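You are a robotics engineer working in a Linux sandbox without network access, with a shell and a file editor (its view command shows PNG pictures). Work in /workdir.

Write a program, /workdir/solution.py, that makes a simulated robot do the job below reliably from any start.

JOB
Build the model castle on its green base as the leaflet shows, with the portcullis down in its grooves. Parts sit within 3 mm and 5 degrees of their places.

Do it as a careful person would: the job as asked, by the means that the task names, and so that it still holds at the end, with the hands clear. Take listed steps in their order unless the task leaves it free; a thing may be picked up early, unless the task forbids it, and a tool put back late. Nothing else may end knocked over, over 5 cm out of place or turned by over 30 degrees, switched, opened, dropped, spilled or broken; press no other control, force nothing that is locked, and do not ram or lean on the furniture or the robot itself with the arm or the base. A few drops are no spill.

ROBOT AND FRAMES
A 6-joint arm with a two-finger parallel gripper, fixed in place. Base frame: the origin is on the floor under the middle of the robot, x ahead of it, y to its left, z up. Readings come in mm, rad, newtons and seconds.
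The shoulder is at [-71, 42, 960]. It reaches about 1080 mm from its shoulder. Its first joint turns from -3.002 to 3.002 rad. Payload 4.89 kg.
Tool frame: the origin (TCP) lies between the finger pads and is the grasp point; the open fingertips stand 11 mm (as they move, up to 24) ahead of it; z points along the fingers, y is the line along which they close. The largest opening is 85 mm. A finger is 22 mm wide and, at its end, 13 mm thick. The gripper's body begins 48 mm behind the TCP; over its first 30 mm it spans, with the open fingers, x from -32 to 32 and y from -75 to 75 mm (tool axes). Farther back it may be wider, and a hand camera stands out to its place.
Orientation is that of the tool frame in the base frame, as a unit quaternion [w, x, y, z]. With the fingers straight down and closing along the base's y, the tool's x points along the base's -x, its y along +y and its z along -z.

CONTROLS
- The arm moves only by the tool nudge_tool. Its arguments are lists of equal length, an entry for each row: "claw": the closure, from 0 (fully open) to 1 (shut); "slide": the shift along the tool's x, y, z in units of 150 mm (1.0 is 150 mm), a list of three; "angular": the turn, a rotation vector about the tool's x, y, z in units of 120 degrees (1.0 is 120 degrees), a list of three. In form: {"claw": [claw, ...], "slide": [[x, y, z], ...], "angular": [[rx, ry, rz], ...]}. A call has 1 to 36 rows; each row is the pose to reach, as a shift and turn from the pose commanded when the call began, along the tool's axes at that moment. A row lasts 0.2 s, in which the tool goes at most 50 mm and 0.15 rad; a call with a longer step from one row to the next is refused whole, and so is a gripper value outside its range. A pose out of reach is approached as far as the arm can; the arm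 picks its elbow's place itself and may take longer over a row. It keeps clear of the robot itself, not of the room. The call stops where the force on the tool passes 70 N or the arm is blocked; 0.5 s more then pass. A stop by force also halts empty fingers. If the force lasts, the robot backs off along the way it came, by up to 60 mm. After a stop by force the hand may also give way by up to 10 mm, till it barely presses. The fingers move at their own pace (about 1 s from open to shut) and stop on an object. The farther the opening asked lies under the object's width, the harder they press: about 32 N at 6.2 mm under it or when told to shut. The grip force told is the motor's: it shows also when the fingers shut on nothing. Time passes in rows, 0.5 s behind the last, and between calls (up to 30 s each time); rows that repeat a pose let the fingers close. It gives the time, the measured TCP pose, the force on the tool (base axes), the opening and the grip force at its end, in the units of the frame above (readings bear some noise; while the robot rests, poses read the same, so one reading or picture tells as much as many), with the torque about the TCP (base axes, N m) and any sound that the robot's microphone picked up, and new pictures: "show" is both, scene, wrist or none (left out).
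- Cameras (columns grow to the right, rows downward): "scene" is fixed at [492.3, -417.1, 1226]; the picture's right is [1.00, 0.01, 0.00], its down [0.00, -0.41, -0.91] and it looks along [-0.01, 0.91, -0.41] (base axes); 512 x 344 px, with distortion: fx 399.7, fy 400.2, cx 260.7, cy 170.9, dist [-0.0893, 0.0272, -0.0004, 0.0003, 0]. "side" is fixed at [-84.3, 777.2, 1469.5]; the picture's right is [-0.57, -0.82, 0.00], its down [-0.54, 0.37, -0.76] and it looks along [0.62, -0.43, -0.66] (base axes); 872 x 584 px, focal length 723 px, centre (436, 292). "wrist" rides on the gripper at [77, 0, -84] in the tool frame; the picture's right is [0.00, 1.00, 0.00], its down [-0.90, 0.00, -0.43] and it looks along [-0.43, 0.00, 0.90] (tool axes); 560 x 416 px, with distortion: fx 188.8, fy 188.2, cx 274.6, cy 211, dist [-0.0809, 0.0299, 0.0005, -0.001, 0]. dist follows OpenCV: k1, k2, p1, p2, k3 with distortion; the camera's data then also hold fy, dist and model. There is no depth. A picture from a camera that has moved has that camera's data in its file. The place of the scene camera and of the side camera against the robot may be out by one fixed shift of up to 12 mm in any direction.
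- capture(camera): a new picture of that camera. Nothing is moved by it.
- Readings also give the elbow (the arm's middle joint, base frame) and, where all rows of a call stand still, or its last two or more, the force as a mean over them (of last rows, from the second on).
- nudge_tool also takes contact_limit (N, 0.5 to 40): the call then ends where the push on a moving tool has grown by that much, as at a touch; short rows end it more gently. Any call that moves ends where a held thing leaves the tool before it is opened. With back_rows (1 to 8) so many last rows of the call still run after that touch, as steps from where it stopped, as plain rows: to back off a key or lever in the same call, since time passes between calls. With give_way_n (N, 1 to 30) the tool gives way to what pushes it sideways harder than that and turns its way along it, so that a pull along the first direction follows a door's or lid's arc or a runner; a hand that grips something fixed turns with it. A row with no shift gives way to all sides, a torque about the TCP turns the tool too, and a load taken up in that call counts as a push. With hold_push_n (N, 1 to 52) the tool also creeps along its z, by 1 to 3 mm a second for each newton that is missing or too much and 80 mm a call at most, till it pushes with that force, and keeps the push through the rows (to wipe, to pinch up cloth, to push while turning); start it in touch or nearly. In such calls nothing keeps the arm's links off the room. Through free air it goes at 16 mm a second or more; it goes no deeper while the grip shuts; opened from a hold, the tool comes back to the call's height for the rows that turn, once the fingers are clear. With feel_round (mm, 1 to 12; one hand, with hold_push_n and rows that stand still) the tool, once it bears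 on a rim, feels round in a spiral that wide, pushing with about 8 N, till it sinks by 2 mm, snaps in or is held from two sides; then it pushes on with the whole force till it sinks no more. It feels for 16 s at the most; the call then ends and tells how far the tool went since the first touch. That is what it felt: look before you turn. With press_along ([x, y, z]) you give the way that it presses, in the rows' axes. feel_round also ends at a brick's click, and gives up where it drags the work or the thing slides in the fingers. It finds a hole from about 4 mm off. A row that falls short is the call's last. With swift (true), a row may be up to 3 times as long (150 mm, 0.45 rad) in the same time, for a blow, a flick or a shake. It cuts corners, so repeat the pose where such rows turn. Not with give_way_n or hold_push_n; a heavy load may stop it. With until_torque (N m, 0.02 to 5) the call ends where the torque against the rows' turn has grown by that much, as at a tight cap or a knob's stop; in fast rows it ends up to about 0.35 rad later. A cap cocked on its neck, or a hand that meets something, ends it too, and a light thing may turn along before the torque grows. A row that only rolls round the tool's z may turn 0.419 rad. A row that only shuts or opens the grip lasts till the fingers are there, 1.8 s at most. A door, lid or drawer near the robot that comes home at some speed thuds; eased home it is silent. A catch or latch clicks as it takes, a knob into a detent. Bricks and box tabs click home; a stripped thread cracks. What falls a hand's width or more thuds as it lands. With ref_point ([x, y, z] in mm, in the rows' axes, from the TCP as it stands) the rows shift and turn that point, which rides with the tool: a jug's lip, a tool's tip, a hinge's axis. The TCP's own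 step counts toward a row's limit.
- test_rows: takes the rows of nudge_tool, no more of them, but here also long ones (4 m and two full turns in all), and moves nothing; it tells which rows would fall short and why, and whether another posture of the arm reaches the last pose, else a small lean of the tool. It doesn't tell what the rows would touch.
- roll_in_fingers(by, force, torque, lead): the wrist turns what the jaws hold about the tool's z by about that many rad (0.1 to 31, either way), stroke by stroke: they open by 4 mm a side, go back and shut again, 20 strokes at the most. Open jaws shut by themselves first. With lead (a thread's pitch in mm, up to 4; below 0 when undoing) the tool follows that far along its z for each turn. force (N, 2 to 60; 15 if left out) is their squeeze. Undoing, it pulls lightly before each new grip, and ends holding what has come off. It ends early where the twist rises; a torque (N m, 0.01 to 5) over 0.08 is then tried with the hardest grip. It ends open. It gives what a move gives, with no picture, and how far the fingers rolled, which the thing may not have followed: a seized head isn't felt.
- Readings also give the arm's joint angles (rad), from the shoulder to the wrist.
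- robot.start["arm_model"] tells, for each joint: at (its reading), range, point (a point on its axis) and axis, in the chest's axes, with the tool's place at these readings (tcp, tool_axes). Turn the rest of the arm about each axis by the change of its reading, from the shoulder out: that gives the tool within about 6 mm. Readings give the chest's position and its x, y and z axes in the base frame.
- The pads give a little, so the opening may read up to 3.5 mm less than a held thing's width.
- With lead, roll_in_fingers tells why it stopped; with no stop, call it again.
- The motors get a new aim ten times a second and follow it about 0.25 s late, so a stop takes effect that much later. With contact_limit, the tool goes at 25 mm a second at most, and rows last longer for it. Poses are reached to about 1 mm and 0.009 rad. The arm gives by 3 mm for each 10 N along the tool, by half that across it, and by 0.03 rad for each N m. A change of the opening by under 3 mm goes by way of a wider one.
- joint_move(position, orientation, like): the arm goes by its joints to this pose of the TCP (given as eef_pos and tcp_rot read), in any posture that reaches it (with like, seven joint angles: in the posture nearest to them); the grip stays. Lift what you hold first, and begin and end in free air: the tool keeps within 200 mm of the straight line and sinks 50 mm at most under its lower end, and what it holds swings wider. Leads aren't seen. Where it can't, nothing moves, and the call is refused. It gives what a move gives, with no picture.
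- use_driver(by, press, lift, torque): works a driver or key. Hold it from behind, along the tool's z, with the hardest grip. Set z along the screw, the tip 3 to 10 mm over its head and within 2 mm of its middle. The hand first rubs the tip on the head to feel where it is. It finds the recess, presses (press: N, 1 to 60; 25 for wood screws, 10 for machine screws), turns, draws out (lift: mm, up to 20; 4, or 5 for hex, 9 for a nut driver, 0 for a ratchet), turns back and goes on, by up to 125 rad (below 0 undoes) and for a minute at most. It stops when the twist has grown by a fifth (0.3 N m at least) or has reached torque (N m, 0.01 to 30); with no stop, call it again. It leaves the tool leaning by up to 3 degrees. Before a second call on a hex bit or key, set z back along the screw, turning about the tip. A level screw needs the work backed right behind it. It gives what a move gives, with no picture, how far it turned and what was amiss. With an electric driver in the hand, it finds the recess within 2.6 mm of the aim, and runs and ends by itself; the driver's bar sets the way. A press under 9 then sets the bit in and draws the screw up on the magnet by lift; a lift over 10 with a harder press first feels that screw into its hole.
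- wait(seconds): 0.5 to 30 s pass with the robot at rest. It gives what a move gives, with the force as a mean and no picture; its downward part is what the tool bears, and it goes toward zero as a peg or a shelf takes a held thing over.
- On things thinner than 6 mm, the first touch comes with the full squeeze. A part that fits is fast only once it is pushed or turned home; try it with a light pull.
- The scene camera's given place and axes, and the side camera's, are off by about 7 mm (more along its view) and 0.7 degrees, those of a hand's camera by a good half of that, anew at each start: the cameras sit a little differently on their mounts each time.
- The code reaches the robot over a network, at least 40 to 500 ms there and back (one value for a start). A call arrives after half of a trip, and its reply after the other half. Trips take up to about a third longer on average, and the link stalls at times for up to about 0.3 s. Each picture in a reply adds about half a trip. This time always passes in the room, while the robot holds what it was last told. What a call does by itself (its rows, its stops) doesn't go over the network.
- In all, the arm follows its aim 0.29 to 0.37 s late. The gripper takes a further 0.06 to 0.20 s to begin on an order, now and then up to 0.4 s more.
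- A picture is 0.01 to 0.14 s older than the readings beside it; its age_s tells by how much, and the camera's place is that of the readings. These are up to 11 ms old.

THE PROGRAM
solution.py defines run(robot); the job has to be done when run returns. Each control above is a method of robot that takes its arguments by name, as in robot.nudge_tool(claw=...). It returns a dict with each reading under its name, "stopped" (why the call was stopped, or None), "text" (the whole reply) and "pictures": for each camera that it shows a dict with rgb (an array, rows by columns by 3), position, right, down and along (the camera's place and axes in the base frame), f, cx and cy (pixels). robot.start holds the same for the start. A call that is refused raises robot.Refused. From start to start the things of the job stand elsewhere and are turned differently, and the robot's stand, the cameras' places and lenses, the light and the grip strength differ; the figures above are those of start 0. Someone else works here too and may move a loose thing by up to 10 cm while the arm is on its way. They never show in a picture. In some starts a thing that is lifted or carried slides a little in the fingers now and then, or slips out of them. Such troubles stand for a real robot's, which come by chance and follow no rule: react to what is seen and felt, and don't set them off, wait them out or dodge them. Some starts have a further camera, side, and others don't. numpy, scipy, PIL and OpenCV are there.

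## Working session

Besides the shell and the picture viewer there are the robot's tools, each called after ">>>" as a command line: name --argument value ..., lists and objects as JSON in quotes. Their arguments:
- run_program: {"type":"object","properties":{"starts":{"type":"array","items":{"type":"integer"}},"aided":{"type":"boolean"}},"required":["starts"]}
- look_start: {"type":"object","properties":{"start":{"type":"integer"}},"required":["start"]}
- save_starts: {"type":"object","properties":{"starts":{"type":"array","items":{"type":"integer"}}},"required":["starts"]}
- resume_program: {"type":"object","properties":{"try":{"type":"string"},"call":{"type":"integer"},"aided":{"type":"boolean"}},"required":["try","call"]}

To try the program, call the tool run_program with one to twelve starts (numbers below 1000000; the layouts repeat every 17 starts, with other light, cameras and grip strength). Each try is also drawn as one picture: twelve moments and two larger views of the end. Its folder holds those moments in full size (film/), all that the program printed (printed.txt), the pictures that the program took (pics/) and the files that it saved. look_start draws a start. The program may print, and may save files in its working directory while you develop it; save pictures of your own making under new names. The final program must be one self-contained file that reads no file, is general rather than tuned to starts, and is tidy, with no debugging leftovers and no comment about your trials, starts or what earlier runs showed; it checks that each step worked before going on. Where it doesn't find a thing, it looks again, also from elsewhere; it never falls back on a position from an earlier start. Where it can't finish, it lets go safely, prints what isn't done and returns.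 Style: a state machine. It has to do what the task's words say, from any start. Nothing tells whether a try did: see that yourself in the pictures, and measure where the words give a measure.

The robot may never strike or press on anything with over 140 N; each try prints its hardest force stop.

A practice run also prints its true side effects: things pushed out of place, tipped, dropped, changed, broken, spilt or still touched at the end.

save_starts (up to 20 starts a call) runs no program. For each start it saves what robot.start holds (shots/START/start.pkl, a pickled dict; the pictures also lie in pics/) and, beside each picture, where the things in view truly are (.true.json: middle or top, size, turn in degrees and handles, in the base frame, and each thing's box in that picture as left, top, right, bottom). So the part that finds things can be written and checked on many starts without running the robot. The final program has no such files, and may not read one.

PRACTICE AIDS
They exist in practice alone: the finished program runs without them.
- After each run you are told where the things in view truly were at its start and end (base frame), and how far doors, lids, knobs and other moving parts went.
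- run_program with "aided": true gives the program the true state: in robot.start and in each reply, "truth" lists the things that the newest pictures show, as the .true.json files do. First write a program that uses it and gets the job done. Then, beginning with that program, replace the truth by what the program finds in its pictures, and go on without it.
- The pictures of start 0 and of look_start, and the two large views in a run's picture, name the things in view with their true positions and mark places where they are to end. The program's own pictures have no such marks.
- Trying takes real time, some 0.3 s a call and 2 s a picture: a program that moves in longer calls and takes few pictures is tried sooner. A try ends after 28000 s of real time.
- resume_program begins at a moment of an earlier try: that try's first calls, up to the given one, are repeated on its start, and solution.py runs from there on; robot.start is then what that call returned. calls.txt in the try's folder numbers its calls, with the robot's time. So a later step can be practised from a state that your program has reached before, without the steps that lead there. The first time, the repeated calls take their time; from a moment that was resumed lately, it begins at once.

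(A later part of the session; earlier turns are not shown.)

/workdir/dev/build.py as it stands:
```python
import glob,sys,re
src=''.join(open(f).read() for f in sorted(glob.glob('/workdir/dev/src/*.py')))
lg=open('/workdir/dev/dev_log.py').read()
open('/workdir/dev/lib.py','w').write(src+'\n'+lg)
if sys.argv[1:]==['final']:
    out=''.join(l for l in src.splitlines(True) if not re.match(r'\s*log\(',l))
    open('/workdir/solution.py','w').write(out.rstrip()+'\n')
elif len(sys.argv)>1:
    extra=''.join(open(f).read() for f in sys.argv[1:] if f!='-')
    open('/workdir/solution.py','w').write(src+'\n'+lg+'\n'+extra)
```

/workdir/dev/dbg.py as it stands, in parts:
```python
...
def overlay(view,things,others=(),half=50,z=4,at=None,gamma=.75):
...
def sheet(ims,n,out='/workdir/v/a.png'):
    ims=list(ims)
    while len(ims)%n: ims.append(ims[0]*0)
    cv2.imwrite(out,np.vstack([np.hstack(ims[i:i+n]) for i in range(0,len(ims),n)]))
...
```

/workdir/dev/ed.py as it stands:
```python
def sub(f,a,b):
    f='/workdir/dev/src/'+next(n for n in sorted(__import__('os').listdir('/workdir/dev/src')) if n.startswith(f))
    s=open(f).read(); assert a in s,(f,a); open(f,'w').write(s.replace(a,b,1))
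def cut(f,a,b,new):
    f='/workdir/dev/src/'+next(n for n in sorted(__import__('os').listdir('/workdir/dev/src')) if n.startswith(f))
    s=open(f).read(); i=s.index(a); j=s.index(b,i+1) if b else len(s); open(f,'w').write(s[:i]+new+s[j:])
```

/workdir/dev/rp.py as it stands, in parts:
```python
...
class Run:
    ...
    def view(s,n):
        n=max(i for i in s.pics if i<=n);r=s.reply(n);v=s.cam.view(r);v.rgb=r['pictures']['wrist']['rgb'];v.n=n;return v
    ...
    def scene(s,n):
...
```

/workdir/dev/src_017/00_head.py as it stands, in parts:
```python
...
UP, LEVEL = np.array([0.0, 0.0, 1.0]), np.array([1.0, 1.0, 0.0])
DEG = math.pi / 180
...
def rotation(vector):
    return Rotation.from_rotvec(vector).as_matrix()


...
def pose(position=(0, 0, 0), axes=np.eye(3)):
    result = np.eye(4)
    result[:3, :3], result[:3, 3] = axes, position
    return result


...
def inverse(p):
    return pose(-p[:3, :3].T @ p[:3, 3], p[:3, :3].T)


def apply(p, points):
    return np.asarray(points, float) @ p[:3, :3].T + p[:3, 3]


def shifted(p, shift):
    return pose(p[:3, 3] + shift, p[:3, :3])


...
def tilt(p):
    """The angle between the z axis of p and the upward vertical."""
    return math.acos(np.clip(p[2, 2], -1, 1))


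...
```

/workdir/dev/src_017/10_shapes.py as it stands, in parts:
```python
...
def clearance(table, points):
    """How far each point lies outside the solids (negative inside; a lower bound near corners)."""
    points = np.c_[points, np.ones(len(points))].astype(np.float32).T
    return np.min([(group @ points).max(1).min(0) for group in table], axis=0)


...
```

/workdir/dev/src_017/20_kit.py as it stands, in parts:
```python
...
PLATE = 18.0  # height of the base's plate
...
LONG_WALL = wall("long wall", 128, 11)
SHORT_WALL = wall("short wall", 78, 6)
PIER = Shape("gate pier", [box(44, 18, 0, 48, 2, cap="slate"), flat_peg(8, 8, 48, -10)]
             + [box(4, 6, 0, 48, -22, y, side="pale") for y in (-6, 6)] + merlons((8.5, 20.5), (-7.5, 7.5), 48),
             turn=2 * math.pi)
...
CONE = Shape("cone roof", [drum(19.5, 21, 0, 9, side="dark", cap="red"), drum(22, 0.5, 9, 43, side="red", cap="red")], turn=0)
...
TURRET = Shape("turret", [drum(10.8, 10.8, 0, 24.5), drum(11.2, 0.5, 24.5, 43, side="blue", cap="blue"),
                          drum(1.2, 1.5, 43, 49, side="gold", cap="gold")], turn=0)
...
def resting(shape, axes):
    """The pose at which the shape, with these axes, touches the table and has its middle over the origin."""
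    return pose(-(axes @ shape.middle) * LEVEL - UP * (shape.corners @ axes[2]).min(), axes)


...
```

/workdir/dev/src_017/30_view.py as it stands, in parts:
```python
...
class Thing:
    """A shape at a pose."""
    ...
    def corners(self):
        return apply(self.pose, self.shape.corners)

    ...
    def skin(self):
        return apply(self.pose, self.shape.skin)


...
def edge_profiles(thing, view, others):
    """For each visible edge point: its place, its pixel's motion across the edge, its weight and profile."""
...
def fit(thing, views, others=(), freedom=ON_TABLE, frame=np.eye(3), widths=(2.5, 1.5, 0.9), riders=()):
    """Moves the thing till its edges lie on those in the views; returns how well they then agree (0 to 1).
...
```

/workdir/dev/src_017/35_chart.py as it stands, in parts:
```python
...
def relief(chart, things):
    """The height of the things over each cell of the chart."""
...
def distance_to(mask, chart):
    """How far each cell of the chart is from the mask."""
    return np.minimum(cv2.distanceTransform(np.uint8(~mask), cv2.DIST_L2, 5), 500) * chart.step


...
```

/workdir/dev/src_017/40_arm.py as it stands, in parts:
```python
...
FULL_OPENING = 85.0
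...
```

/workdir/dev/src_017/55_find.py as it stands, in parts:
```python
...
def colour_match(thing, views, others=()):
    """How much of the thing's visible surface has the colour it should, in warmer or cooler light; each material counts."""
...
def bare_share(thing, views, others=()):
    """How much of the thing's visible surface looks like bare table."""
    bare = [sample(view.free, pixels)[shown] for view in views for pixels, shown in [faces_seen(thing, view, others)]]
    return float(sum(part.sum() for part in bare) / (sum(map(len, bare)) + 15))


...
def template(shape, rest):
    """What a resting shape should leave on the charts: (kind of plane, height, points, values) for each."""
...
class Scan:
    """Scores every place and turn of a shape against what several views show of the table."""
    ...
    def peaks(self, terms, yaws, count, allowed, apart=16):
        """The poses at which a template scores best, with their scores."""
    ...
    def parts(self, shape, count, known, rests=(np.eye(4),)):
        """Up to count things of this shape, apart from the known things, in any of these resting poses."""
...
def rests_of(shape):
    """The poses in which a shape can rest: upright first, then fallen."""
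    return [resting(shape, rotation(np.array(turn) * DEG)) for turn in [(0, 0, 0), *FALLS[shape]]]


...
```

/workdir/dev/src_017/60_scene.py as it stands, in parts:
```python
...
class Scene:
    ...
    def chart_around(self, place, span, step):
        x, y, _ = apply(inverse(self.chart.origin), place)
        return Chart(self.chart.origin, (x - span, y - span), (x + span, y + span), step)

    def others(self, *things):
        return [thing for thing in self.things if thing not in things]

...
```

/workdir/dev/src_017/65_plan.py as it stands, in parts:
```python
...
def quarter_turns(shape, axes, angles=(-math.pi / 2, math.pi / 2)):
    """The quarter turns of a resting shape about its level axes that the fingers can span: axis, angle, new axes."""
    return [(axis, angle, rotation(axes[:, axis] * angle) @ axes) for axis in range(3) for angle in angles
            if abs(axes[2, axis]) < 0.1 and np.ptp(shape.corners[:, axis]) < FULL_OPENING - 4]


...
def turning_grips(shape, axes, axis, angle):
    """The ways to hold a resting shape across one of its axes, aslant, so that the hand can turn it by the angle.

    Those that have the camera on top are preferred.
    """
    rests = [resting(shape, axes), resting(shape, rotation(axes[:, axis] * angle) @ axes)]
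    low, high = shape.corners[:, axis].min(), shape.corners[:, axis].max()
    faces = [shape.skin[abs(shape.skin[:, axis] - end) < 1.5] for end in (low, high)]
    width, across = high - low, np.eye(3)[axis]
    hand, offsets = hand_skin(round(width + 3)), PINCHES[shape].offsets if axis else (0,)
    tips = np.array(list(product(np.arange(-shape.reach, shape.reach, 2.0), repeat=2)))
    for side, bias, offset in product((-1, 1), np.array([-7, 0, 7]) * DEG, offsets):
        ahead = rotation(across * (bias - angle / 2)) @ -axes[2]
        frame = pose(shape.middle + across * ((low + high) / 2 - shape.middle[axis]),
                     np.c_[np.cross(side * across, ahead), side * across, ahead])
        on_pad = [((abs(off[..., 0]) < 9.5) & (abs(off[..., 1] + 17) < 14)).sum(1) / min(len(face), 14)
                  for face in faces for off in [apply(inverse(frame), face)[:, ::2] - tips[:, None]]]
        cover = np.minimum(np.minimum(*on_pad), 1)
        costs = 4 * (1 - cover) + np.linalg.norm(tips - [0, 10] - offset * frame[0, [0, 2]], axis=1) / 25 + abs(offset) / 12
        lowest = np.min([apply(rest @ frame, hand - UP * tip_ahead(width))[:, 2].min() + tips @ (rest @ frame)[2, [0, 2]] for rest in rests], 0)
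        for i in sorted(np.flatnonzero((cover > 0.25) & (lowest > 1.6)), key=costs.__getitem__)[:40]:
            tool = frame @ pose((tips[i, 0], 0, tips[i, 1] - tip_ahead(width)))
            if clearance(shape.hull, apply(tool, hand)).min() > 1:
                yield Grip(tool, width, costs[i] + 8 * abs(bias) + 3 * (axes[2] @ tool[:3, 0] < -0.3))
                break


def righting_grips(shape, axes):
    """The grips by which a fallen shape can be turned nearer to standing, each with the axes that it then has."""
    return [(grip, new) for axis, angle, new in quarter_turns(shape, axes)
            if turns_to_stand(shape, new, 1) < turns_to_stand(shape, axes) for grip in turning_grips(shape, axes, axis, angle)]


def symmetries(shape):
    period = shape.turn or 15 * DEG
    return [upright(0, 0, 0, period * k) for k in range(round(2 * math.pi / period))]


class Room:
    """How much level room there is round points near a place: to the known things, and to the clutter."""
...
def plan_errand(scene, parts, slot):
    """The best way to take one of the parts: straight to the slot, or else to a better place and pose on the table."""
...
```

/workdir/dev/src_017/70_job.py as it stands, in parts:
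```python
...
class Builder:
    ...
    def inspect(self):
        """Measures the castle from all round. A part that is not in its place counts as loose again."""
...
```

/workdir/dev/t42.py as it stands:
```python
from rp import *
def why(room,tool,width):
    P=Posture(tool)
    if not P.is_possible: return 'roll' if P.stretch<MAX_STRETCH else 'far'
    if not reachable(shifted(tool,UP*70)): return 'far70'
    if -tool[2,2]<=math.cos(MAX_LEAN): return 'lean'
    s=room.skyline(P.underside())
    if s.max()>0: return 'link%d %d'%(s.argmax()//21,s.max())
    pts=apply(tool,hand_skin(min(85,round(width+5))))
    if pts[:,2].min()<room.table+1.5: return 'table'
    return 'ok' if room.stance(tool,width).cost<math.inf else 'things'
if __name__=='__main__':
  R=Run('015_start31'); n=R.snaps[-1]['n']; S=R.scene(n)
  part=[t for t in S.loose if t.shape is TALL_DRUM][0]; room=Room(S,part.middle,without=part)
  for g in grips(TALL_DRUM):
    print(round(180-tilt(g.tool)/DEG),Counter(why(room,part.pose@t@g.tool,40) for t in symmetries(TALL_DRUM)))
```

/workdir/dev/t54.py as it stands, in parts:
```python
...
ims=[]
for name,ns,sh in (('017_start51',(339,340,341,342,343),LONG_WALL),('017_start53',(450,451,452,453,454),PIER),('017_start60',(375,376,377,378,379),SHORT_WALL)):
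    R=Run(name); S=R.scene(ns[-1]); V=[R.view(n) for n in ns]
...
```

View /workdir/v/a.png

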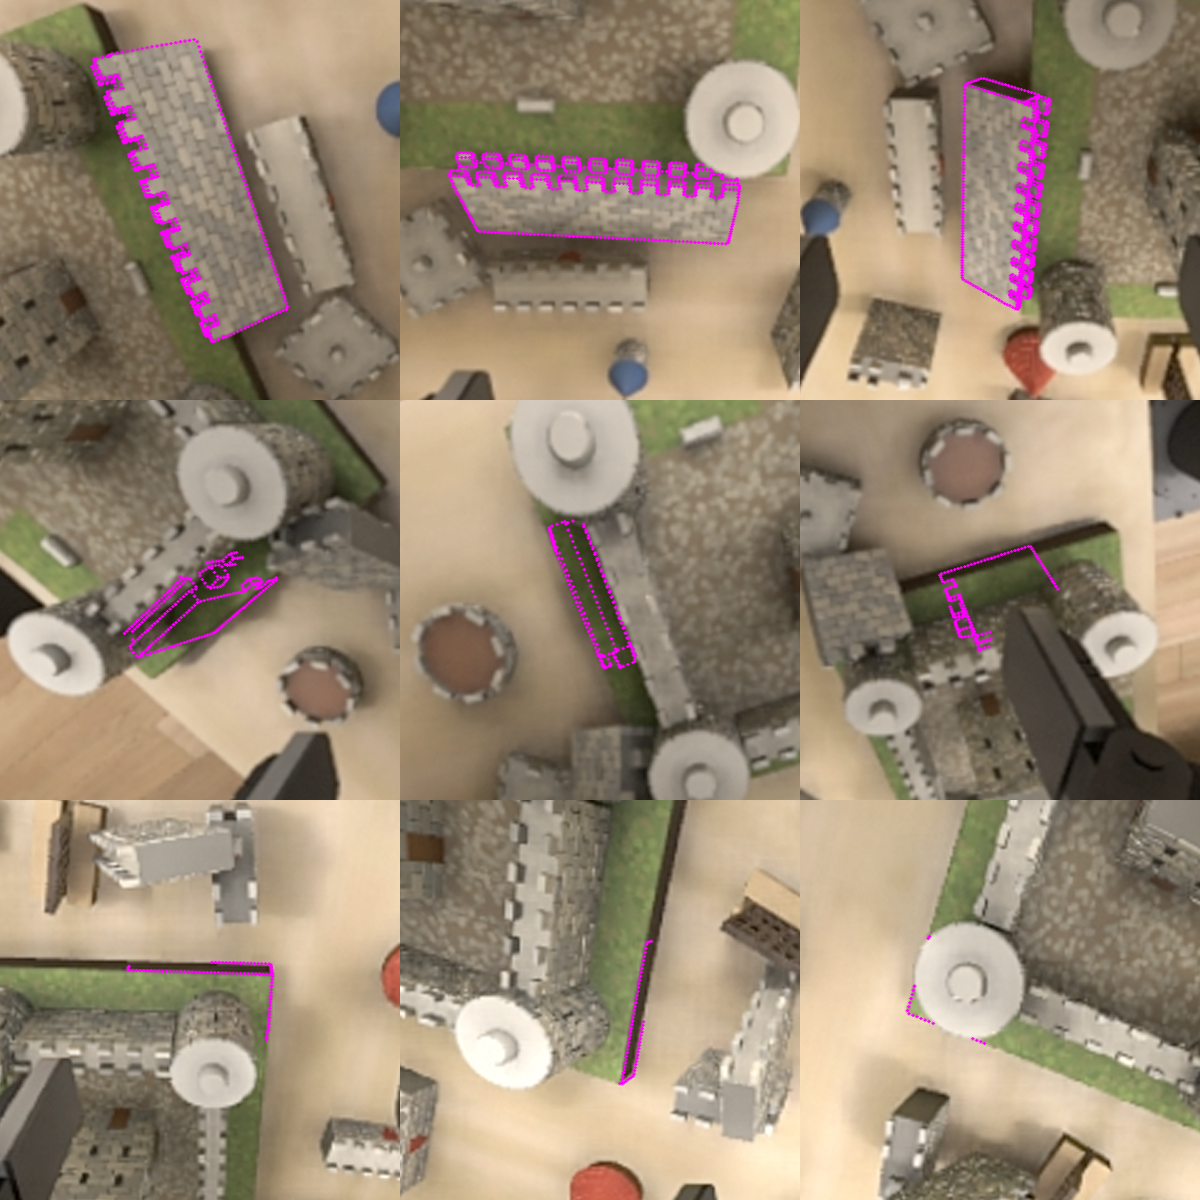

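```bash
cd /workdir/dev; cat > t55.py <<'E'
from rp import *
import time,inspect
src=inspect.getsource(lib.template).replace('[:3]\n','[:NL]\n'); NL=int(sys.argv[1]); exec(src)
FREE=np.array([10,10,5,0.2,0.2,0.3])
def leaning_rests(shape):
    turns=[(a*DEG,0,0) for a in (-40,-20,20,40)]+[(0,a*DEG,0) for a in (-40,-20,20,40)]
    out=[]
    for rest in rests_of(shape):
        for t in turns:
            axes=rotation(t)@rest[:3,:3]
            ups=[(axes@s[:3,:3])[2] for s in symmetries(shape)]
            if all(max(u@o[2,:3] for u in ups)<math.cos(12*DEG) for o in out): out.append(resting(shape,axes))
    return out
def depth(thing,known):
    return min([clearance(o.shape.hull,apply(inverse(o.pose),thing.skin[::3])).min() for o in known if np.linalg.norm(thing.middle-o.middle)<thing.shape.reach+o.shape.reach]+[99])
ims=[]
for name,ns,sh in (('017_start51',(339,340,341,342,343),LONG_WALL),('017_start53',(450,451,452,453,454),PIER),('017_start60',(375,376,377,378,379),SHORT_WALL)):
    R=Run(name); S=R.scene(ns[-1]); V=[R.view(n) for n in ns]
    x=[x for x in R.snaps if x['n']<ns[0]][-1]
    mid=np.mean([v.tool[:3,3] for v in V],0); mid[2]=S.table
    chart=S.chart_around(mid,180,2.0); scan=Scan(chart,V); known=S.things
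    t0=time.time(); rests=leaning_rests(sh); rests+=[shifted(r,UP*12) for r in rests]
    allowed=distance_to(relief(chart,known)>PLATE+1,chart)>4
    G=[]
    for rest in rests:
        yaws=np.linspace(0,2*math.pi,round(2*math.pi*sh.reach/4.5),endpoint=False)
        G+=[(sc,Thing(sh,p@rest)) for p,sc in scan.peaks(template(sh,rest),yaws,12,allowed)]
    G.sort(key=lambda p:-p[0]); G=[g for g in G if depth(g[1],known)>-5 and colour_match(g[1],V[::2],known)>.5][:60]; print(name,len(rests),round(time.time()-t0))
    res=[]
    for k,(sc,t) in enumerate(G[:60]):
        a=fit(t,V,known,FREE,widths=(3.5,2.5,1.5,0.9))
        res.append(((a-.5*bare_share(t,V,known)-.5)*sum(edge_profiles(t,v,known)[2].sum() for v in V),a,k,sc,colour_match(t,V,known),depth(t,known),t))
    res.sort(key=lambda r:-r[0]); print(round(time.time()-t0))
    for r in res[:5]: print('  ',np.round(r[:6],2),r[6].pose[2,:3].round(2),apply(inverse(S.base.pose),r[6].middle).round(),round(r[6].corners[:,2].min()-S.table))
    ims+=[overlay(v,[res[0][6]],known,half=80,z=2) for v in V[::2]]
sheet(ims,3)
E
python3 t55.py 8
```

```text
017_start51 36 41
64
   [566.42   0.8   15.     0.28   0.77  -7.3 ] [0.01 0.97 0.23] [-26. 103.  13.] 0
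   [252.75   0.68   2.     0.33   0.77  -8.15] [ 0.04 -0.76  0.64] [117. 298.   0.] -22
   [227.59   0.68   9.     0.28   0.68  -8.07] [-0.08 -0.77  0.64] [139. 299.  -1.] -24
   [187.03   0.63  11.     0.28   0.82  -8.52] [ 0.05 -0.76  0.64] [ 97. 299.  -0.] -22
   [162.54   0.67  24.     0.27   0.54   3.93] [-0.04  0.6  -0.8 ] [126. 270.  31.] 8
017_start53 72 54
72
   [159.64   0.67  29.     0.29   0.82  -4.29] [-0.01 -1.   -0.03] [179.  68.   7.] -3
   [110.49   0.63  20.     0.3    0.82  -5.84] [-0.07  0.86 -0.51] [175.  72.   6.] -17
   [109.56   0.62   2.     0.4    0.83  -4.47] [0.05 0.97 0.22] [174.  72.  10.] -6
   [104.95   0.63  35.     0.28   0.65  99.  ] [0.68 0.74 0.01] [320. -94.  10.] -13
   [92.92  0.61 15.    0.31  0.8  -6.48] [ 0.23 -0.87 -0.44] [174.  67.   6.] -17
017_start60 36 36
52
   [93.95  0.64 40.    0.26  0.73 99.  ] [0.41 0.8  0.43] [-342.  112.   23.] -8
   [76.84  0.62 49.    0.25  0.78 99.  ] [0.03 0.89 0.46] [-346.  113.   13.] -3
   [71.16  0.63  0.    0.39  0.8  99.  ] [ 0.13  0.97 -0.19] [-344.  107.   11.] -4
   [63.62  0.6  18.    0.3   0.77 99.  ] [-0.01  0.78  0.63] [-347.  114.   14.] -6
   [51.14  0.63  5.    0.35  0.58 99.  ] [-0.94 -0.02  0.34] [-356.  130.   41.] -3
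```

View /workdir/v/a.png

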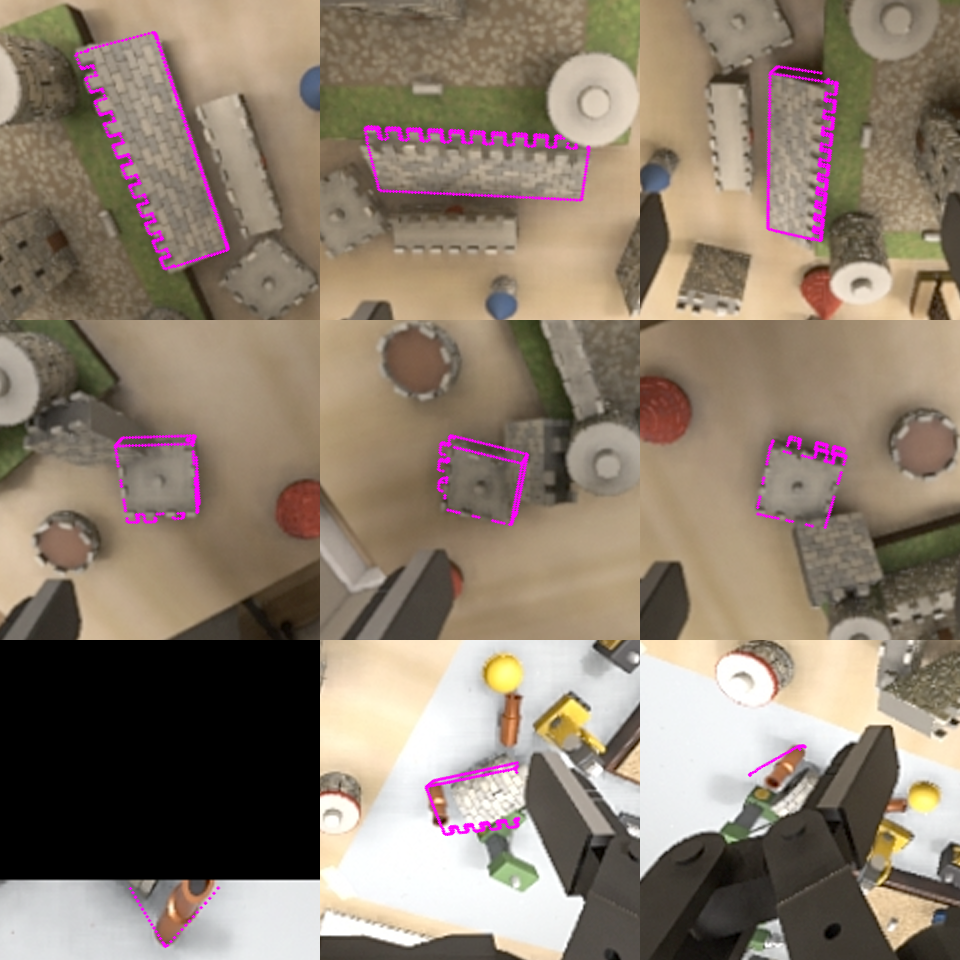

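```bash
cd /workdir/dev; python3 - <<'E'
from ed import *
sub('65','''    """The quarter turns of a resting shape about its level axes that the fingers can span: axis, angle, new axes."""
    return [(axis, angle, rotation(axes[:, axis] * angle) @ axes) for axis in range(3) for angle in angles
            if abs(axes[2, axis]) < 0.1 and np.ptp(shape.corners[:, axis]) < FULL_OPENING - 4]
''','''    """The quarter turns of a resting shape about its level axes that the fingers can span: axis, angle, new axes."""
    return [(axis, angle, rotation(axes[:, axis] * angle) @ axes) for axis in range(2 if shape in POINTED else 3) for angle in angles
            if abs(axes[2, axis]) < 0.1 and np.ptp(shape.corners[:, axis]) < FULL_OPENING - 4]
''')
sub('65','''LEANS = ''','''POINTED = (CONE, TURRET)  # these can't be held by their ends
LEANS = ''')
sub('65','''product((-1, 1), np.array([-7, 0, 7]) * DEG, offsets)''','''product((-1, 1), np.array([-7, 0, 7] if angle else [-40, -20, 0, 20, 40]) * DEG, offsets)''')
E
python3 build.py -; python3 - <<'E'
from rp import *
import time
for name,n in (('017_start63',1019),('017_start53',1051)):
    R=Run(name); print([(x['n'],x['state']) for x in R.snaps if n-15<=x['n']<=n+15])
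    x=[x for x in R.snaps if x['n']<=n+1 and x['state']=='PLAN'][-1]
    S=R.scene(x['n']); parts=[t for t in S.loose if t.shape is TURRET]
    t0=time.time(); e=plan_errand(S,parts,S.slots[-1]); print(name,x['n'],[p.pose[2,:3].round(1) for p in parts],apply(inverse(S.base.pose),parts[0].middle).round(),e.cost,e.width,180-tilt(e.pick.tool)/DEG,e.rest,time.time()-t0)
E
```

```text
[(1008, 'LIFT'), (1009, 'CARRY'), (1013, 'SEARCH'), (1019, 'PLAN'), (1019, 'SEARCH'), (1026, 'PLAN'), (1026, 'SEARCH'), (1033, 'PLAN'), (1033, 'GIVE_UP'), (1033, 'PLAN'), (1033, 'INSPECT')]Traceback (most recent call last):
  File "<stdin>", line 7, in <module>
  File "/workdir/dev/lib.py", line 1437, in plan_errand
    errands = [Errand(parts[0], NO_STANCE, 0, math.inf)]
                      ~~~~~^^^
IndexError: list index out of range
```

```bash
cd /workdir/dev; python3 - <<'E'
from rp import *
import time
for name,n in (('017_start63',1019),('017_start53',1051)):
    R=Run(name); print([(x['n'],x['state']) for x in R.snaps if n-15<=x['n']<=n+15])
    x=[x for x in R.snaps if x['n']<=n+1 and x['state']=='PLAN'][-1]
    R.snap=lambda n:x
    S=R.scene(x['n']); parts=[t for t in S.loose if t.shape is TURRET]
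    t0=time.time(); e=plan_errand(S,parts,S.slots[-1]); print(name,x['n'],[p.pose[2,:3].round(1) for p in parts],apply(inverse(S.base.pose),parts[0].middle).round(),e.cost,e.width,180-tilt(e.pick.tool)/DEG,e.rest,time.time()-t0)
E
```

```text
[(1008, 'LIFT'), (1009, 'CARRY'), (1013, 'SEARCH'), (1019, 'PLAN'), (1019, 'SEARCH'), (1026, 'PLAN'), (1026, 'SEARCH'), (1033, 'PLAN'), (1033, 'GIVE_UP'), (1033, 'PLAN'), (1033, 'INSPECT')]
017_start63 1019 [array([0., 1., 0.])] [144.  11.  11.] 52.884670521201535 22.52833333333333 40.0 [[ 0.13081405  0.         -0.99140692 24.28946958]
 [-0.99140692  0.         -0.13081405  3.20494423]
 [ 0.          1.          0.         11.26416667]
 [ 0.          0.          0.          1.        ]] 2.4827871322631836
[(1051, 'PLAN'), (1051, 'APPROACH'), (1052, 'GRASP'), (1061, 'SEARCH')]
017_start53 1051 [array([0., 1., 0.])] [-128.  -99.   11.] inf 0 180.0 None 2.4349794387817383
```

```bash
cd /workdir/dev; python3 - <<'E'
from t42 import *
R=Run('017_start53'); x=[x for x in R.snaps if x['n']<=1052 and x['state']=='PLAN'][-1]; R.snap=lambda n:x
S=R.scene(x['n']); p=[t for t in S.loose if t.shape is TURRET][0]; room=Room(S,p.middle,without=p); axes=p.pose[:3,:3]
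print((inverse(S.base.pose)@p.pose).round(2))
G=righting_grips(TURRET,axes)+[(grip, axes) for axis, _, _ in quarter_turns(TURRET, axes, [0]) for grip in turning_grips(TURRET, axes, axis, 0)]
for g,_ in G: print(round(180-tilt(p.pose@g.tool)/DEG),g.tool[:3,3].round(),why(room,p.pose@g.tool,g.width))
sheet([overlay(R.view(n),[p],S.others(p),half=80,z=2.5) for n in (1047,1049,1051)],3)
E
```

```text
[[  -0.95    0.     -0.32 -119.92]
 [  -0.32   -0.      0.95 -122.36]
 [   0.      1.      0.     11.26]
 [   0.      0.      0.      1.  ]]
38 [ 0. 17. 27.] things
45 [ 0. 15. 27.] things
38 [ 0. 16. 38.] things
45 [ 0. 16. 30.] things
52 [ 0. 14. 28.] things
40 [ 0. 16.  8.] roll
20 [ 0. 17. 15.] roll
0 [ 0. 15. 24.] things
20 [ 0. 17. 21.] things
40 [ 0. 16. 29.] things
40 [ 0. 16.  4.] roll
20 [ 0. 17. 15.] roll
0 [ 0. 15. 23.] things
20 [ 0. 17. 21.] things
40 [ 0. 16. 29.] things
```

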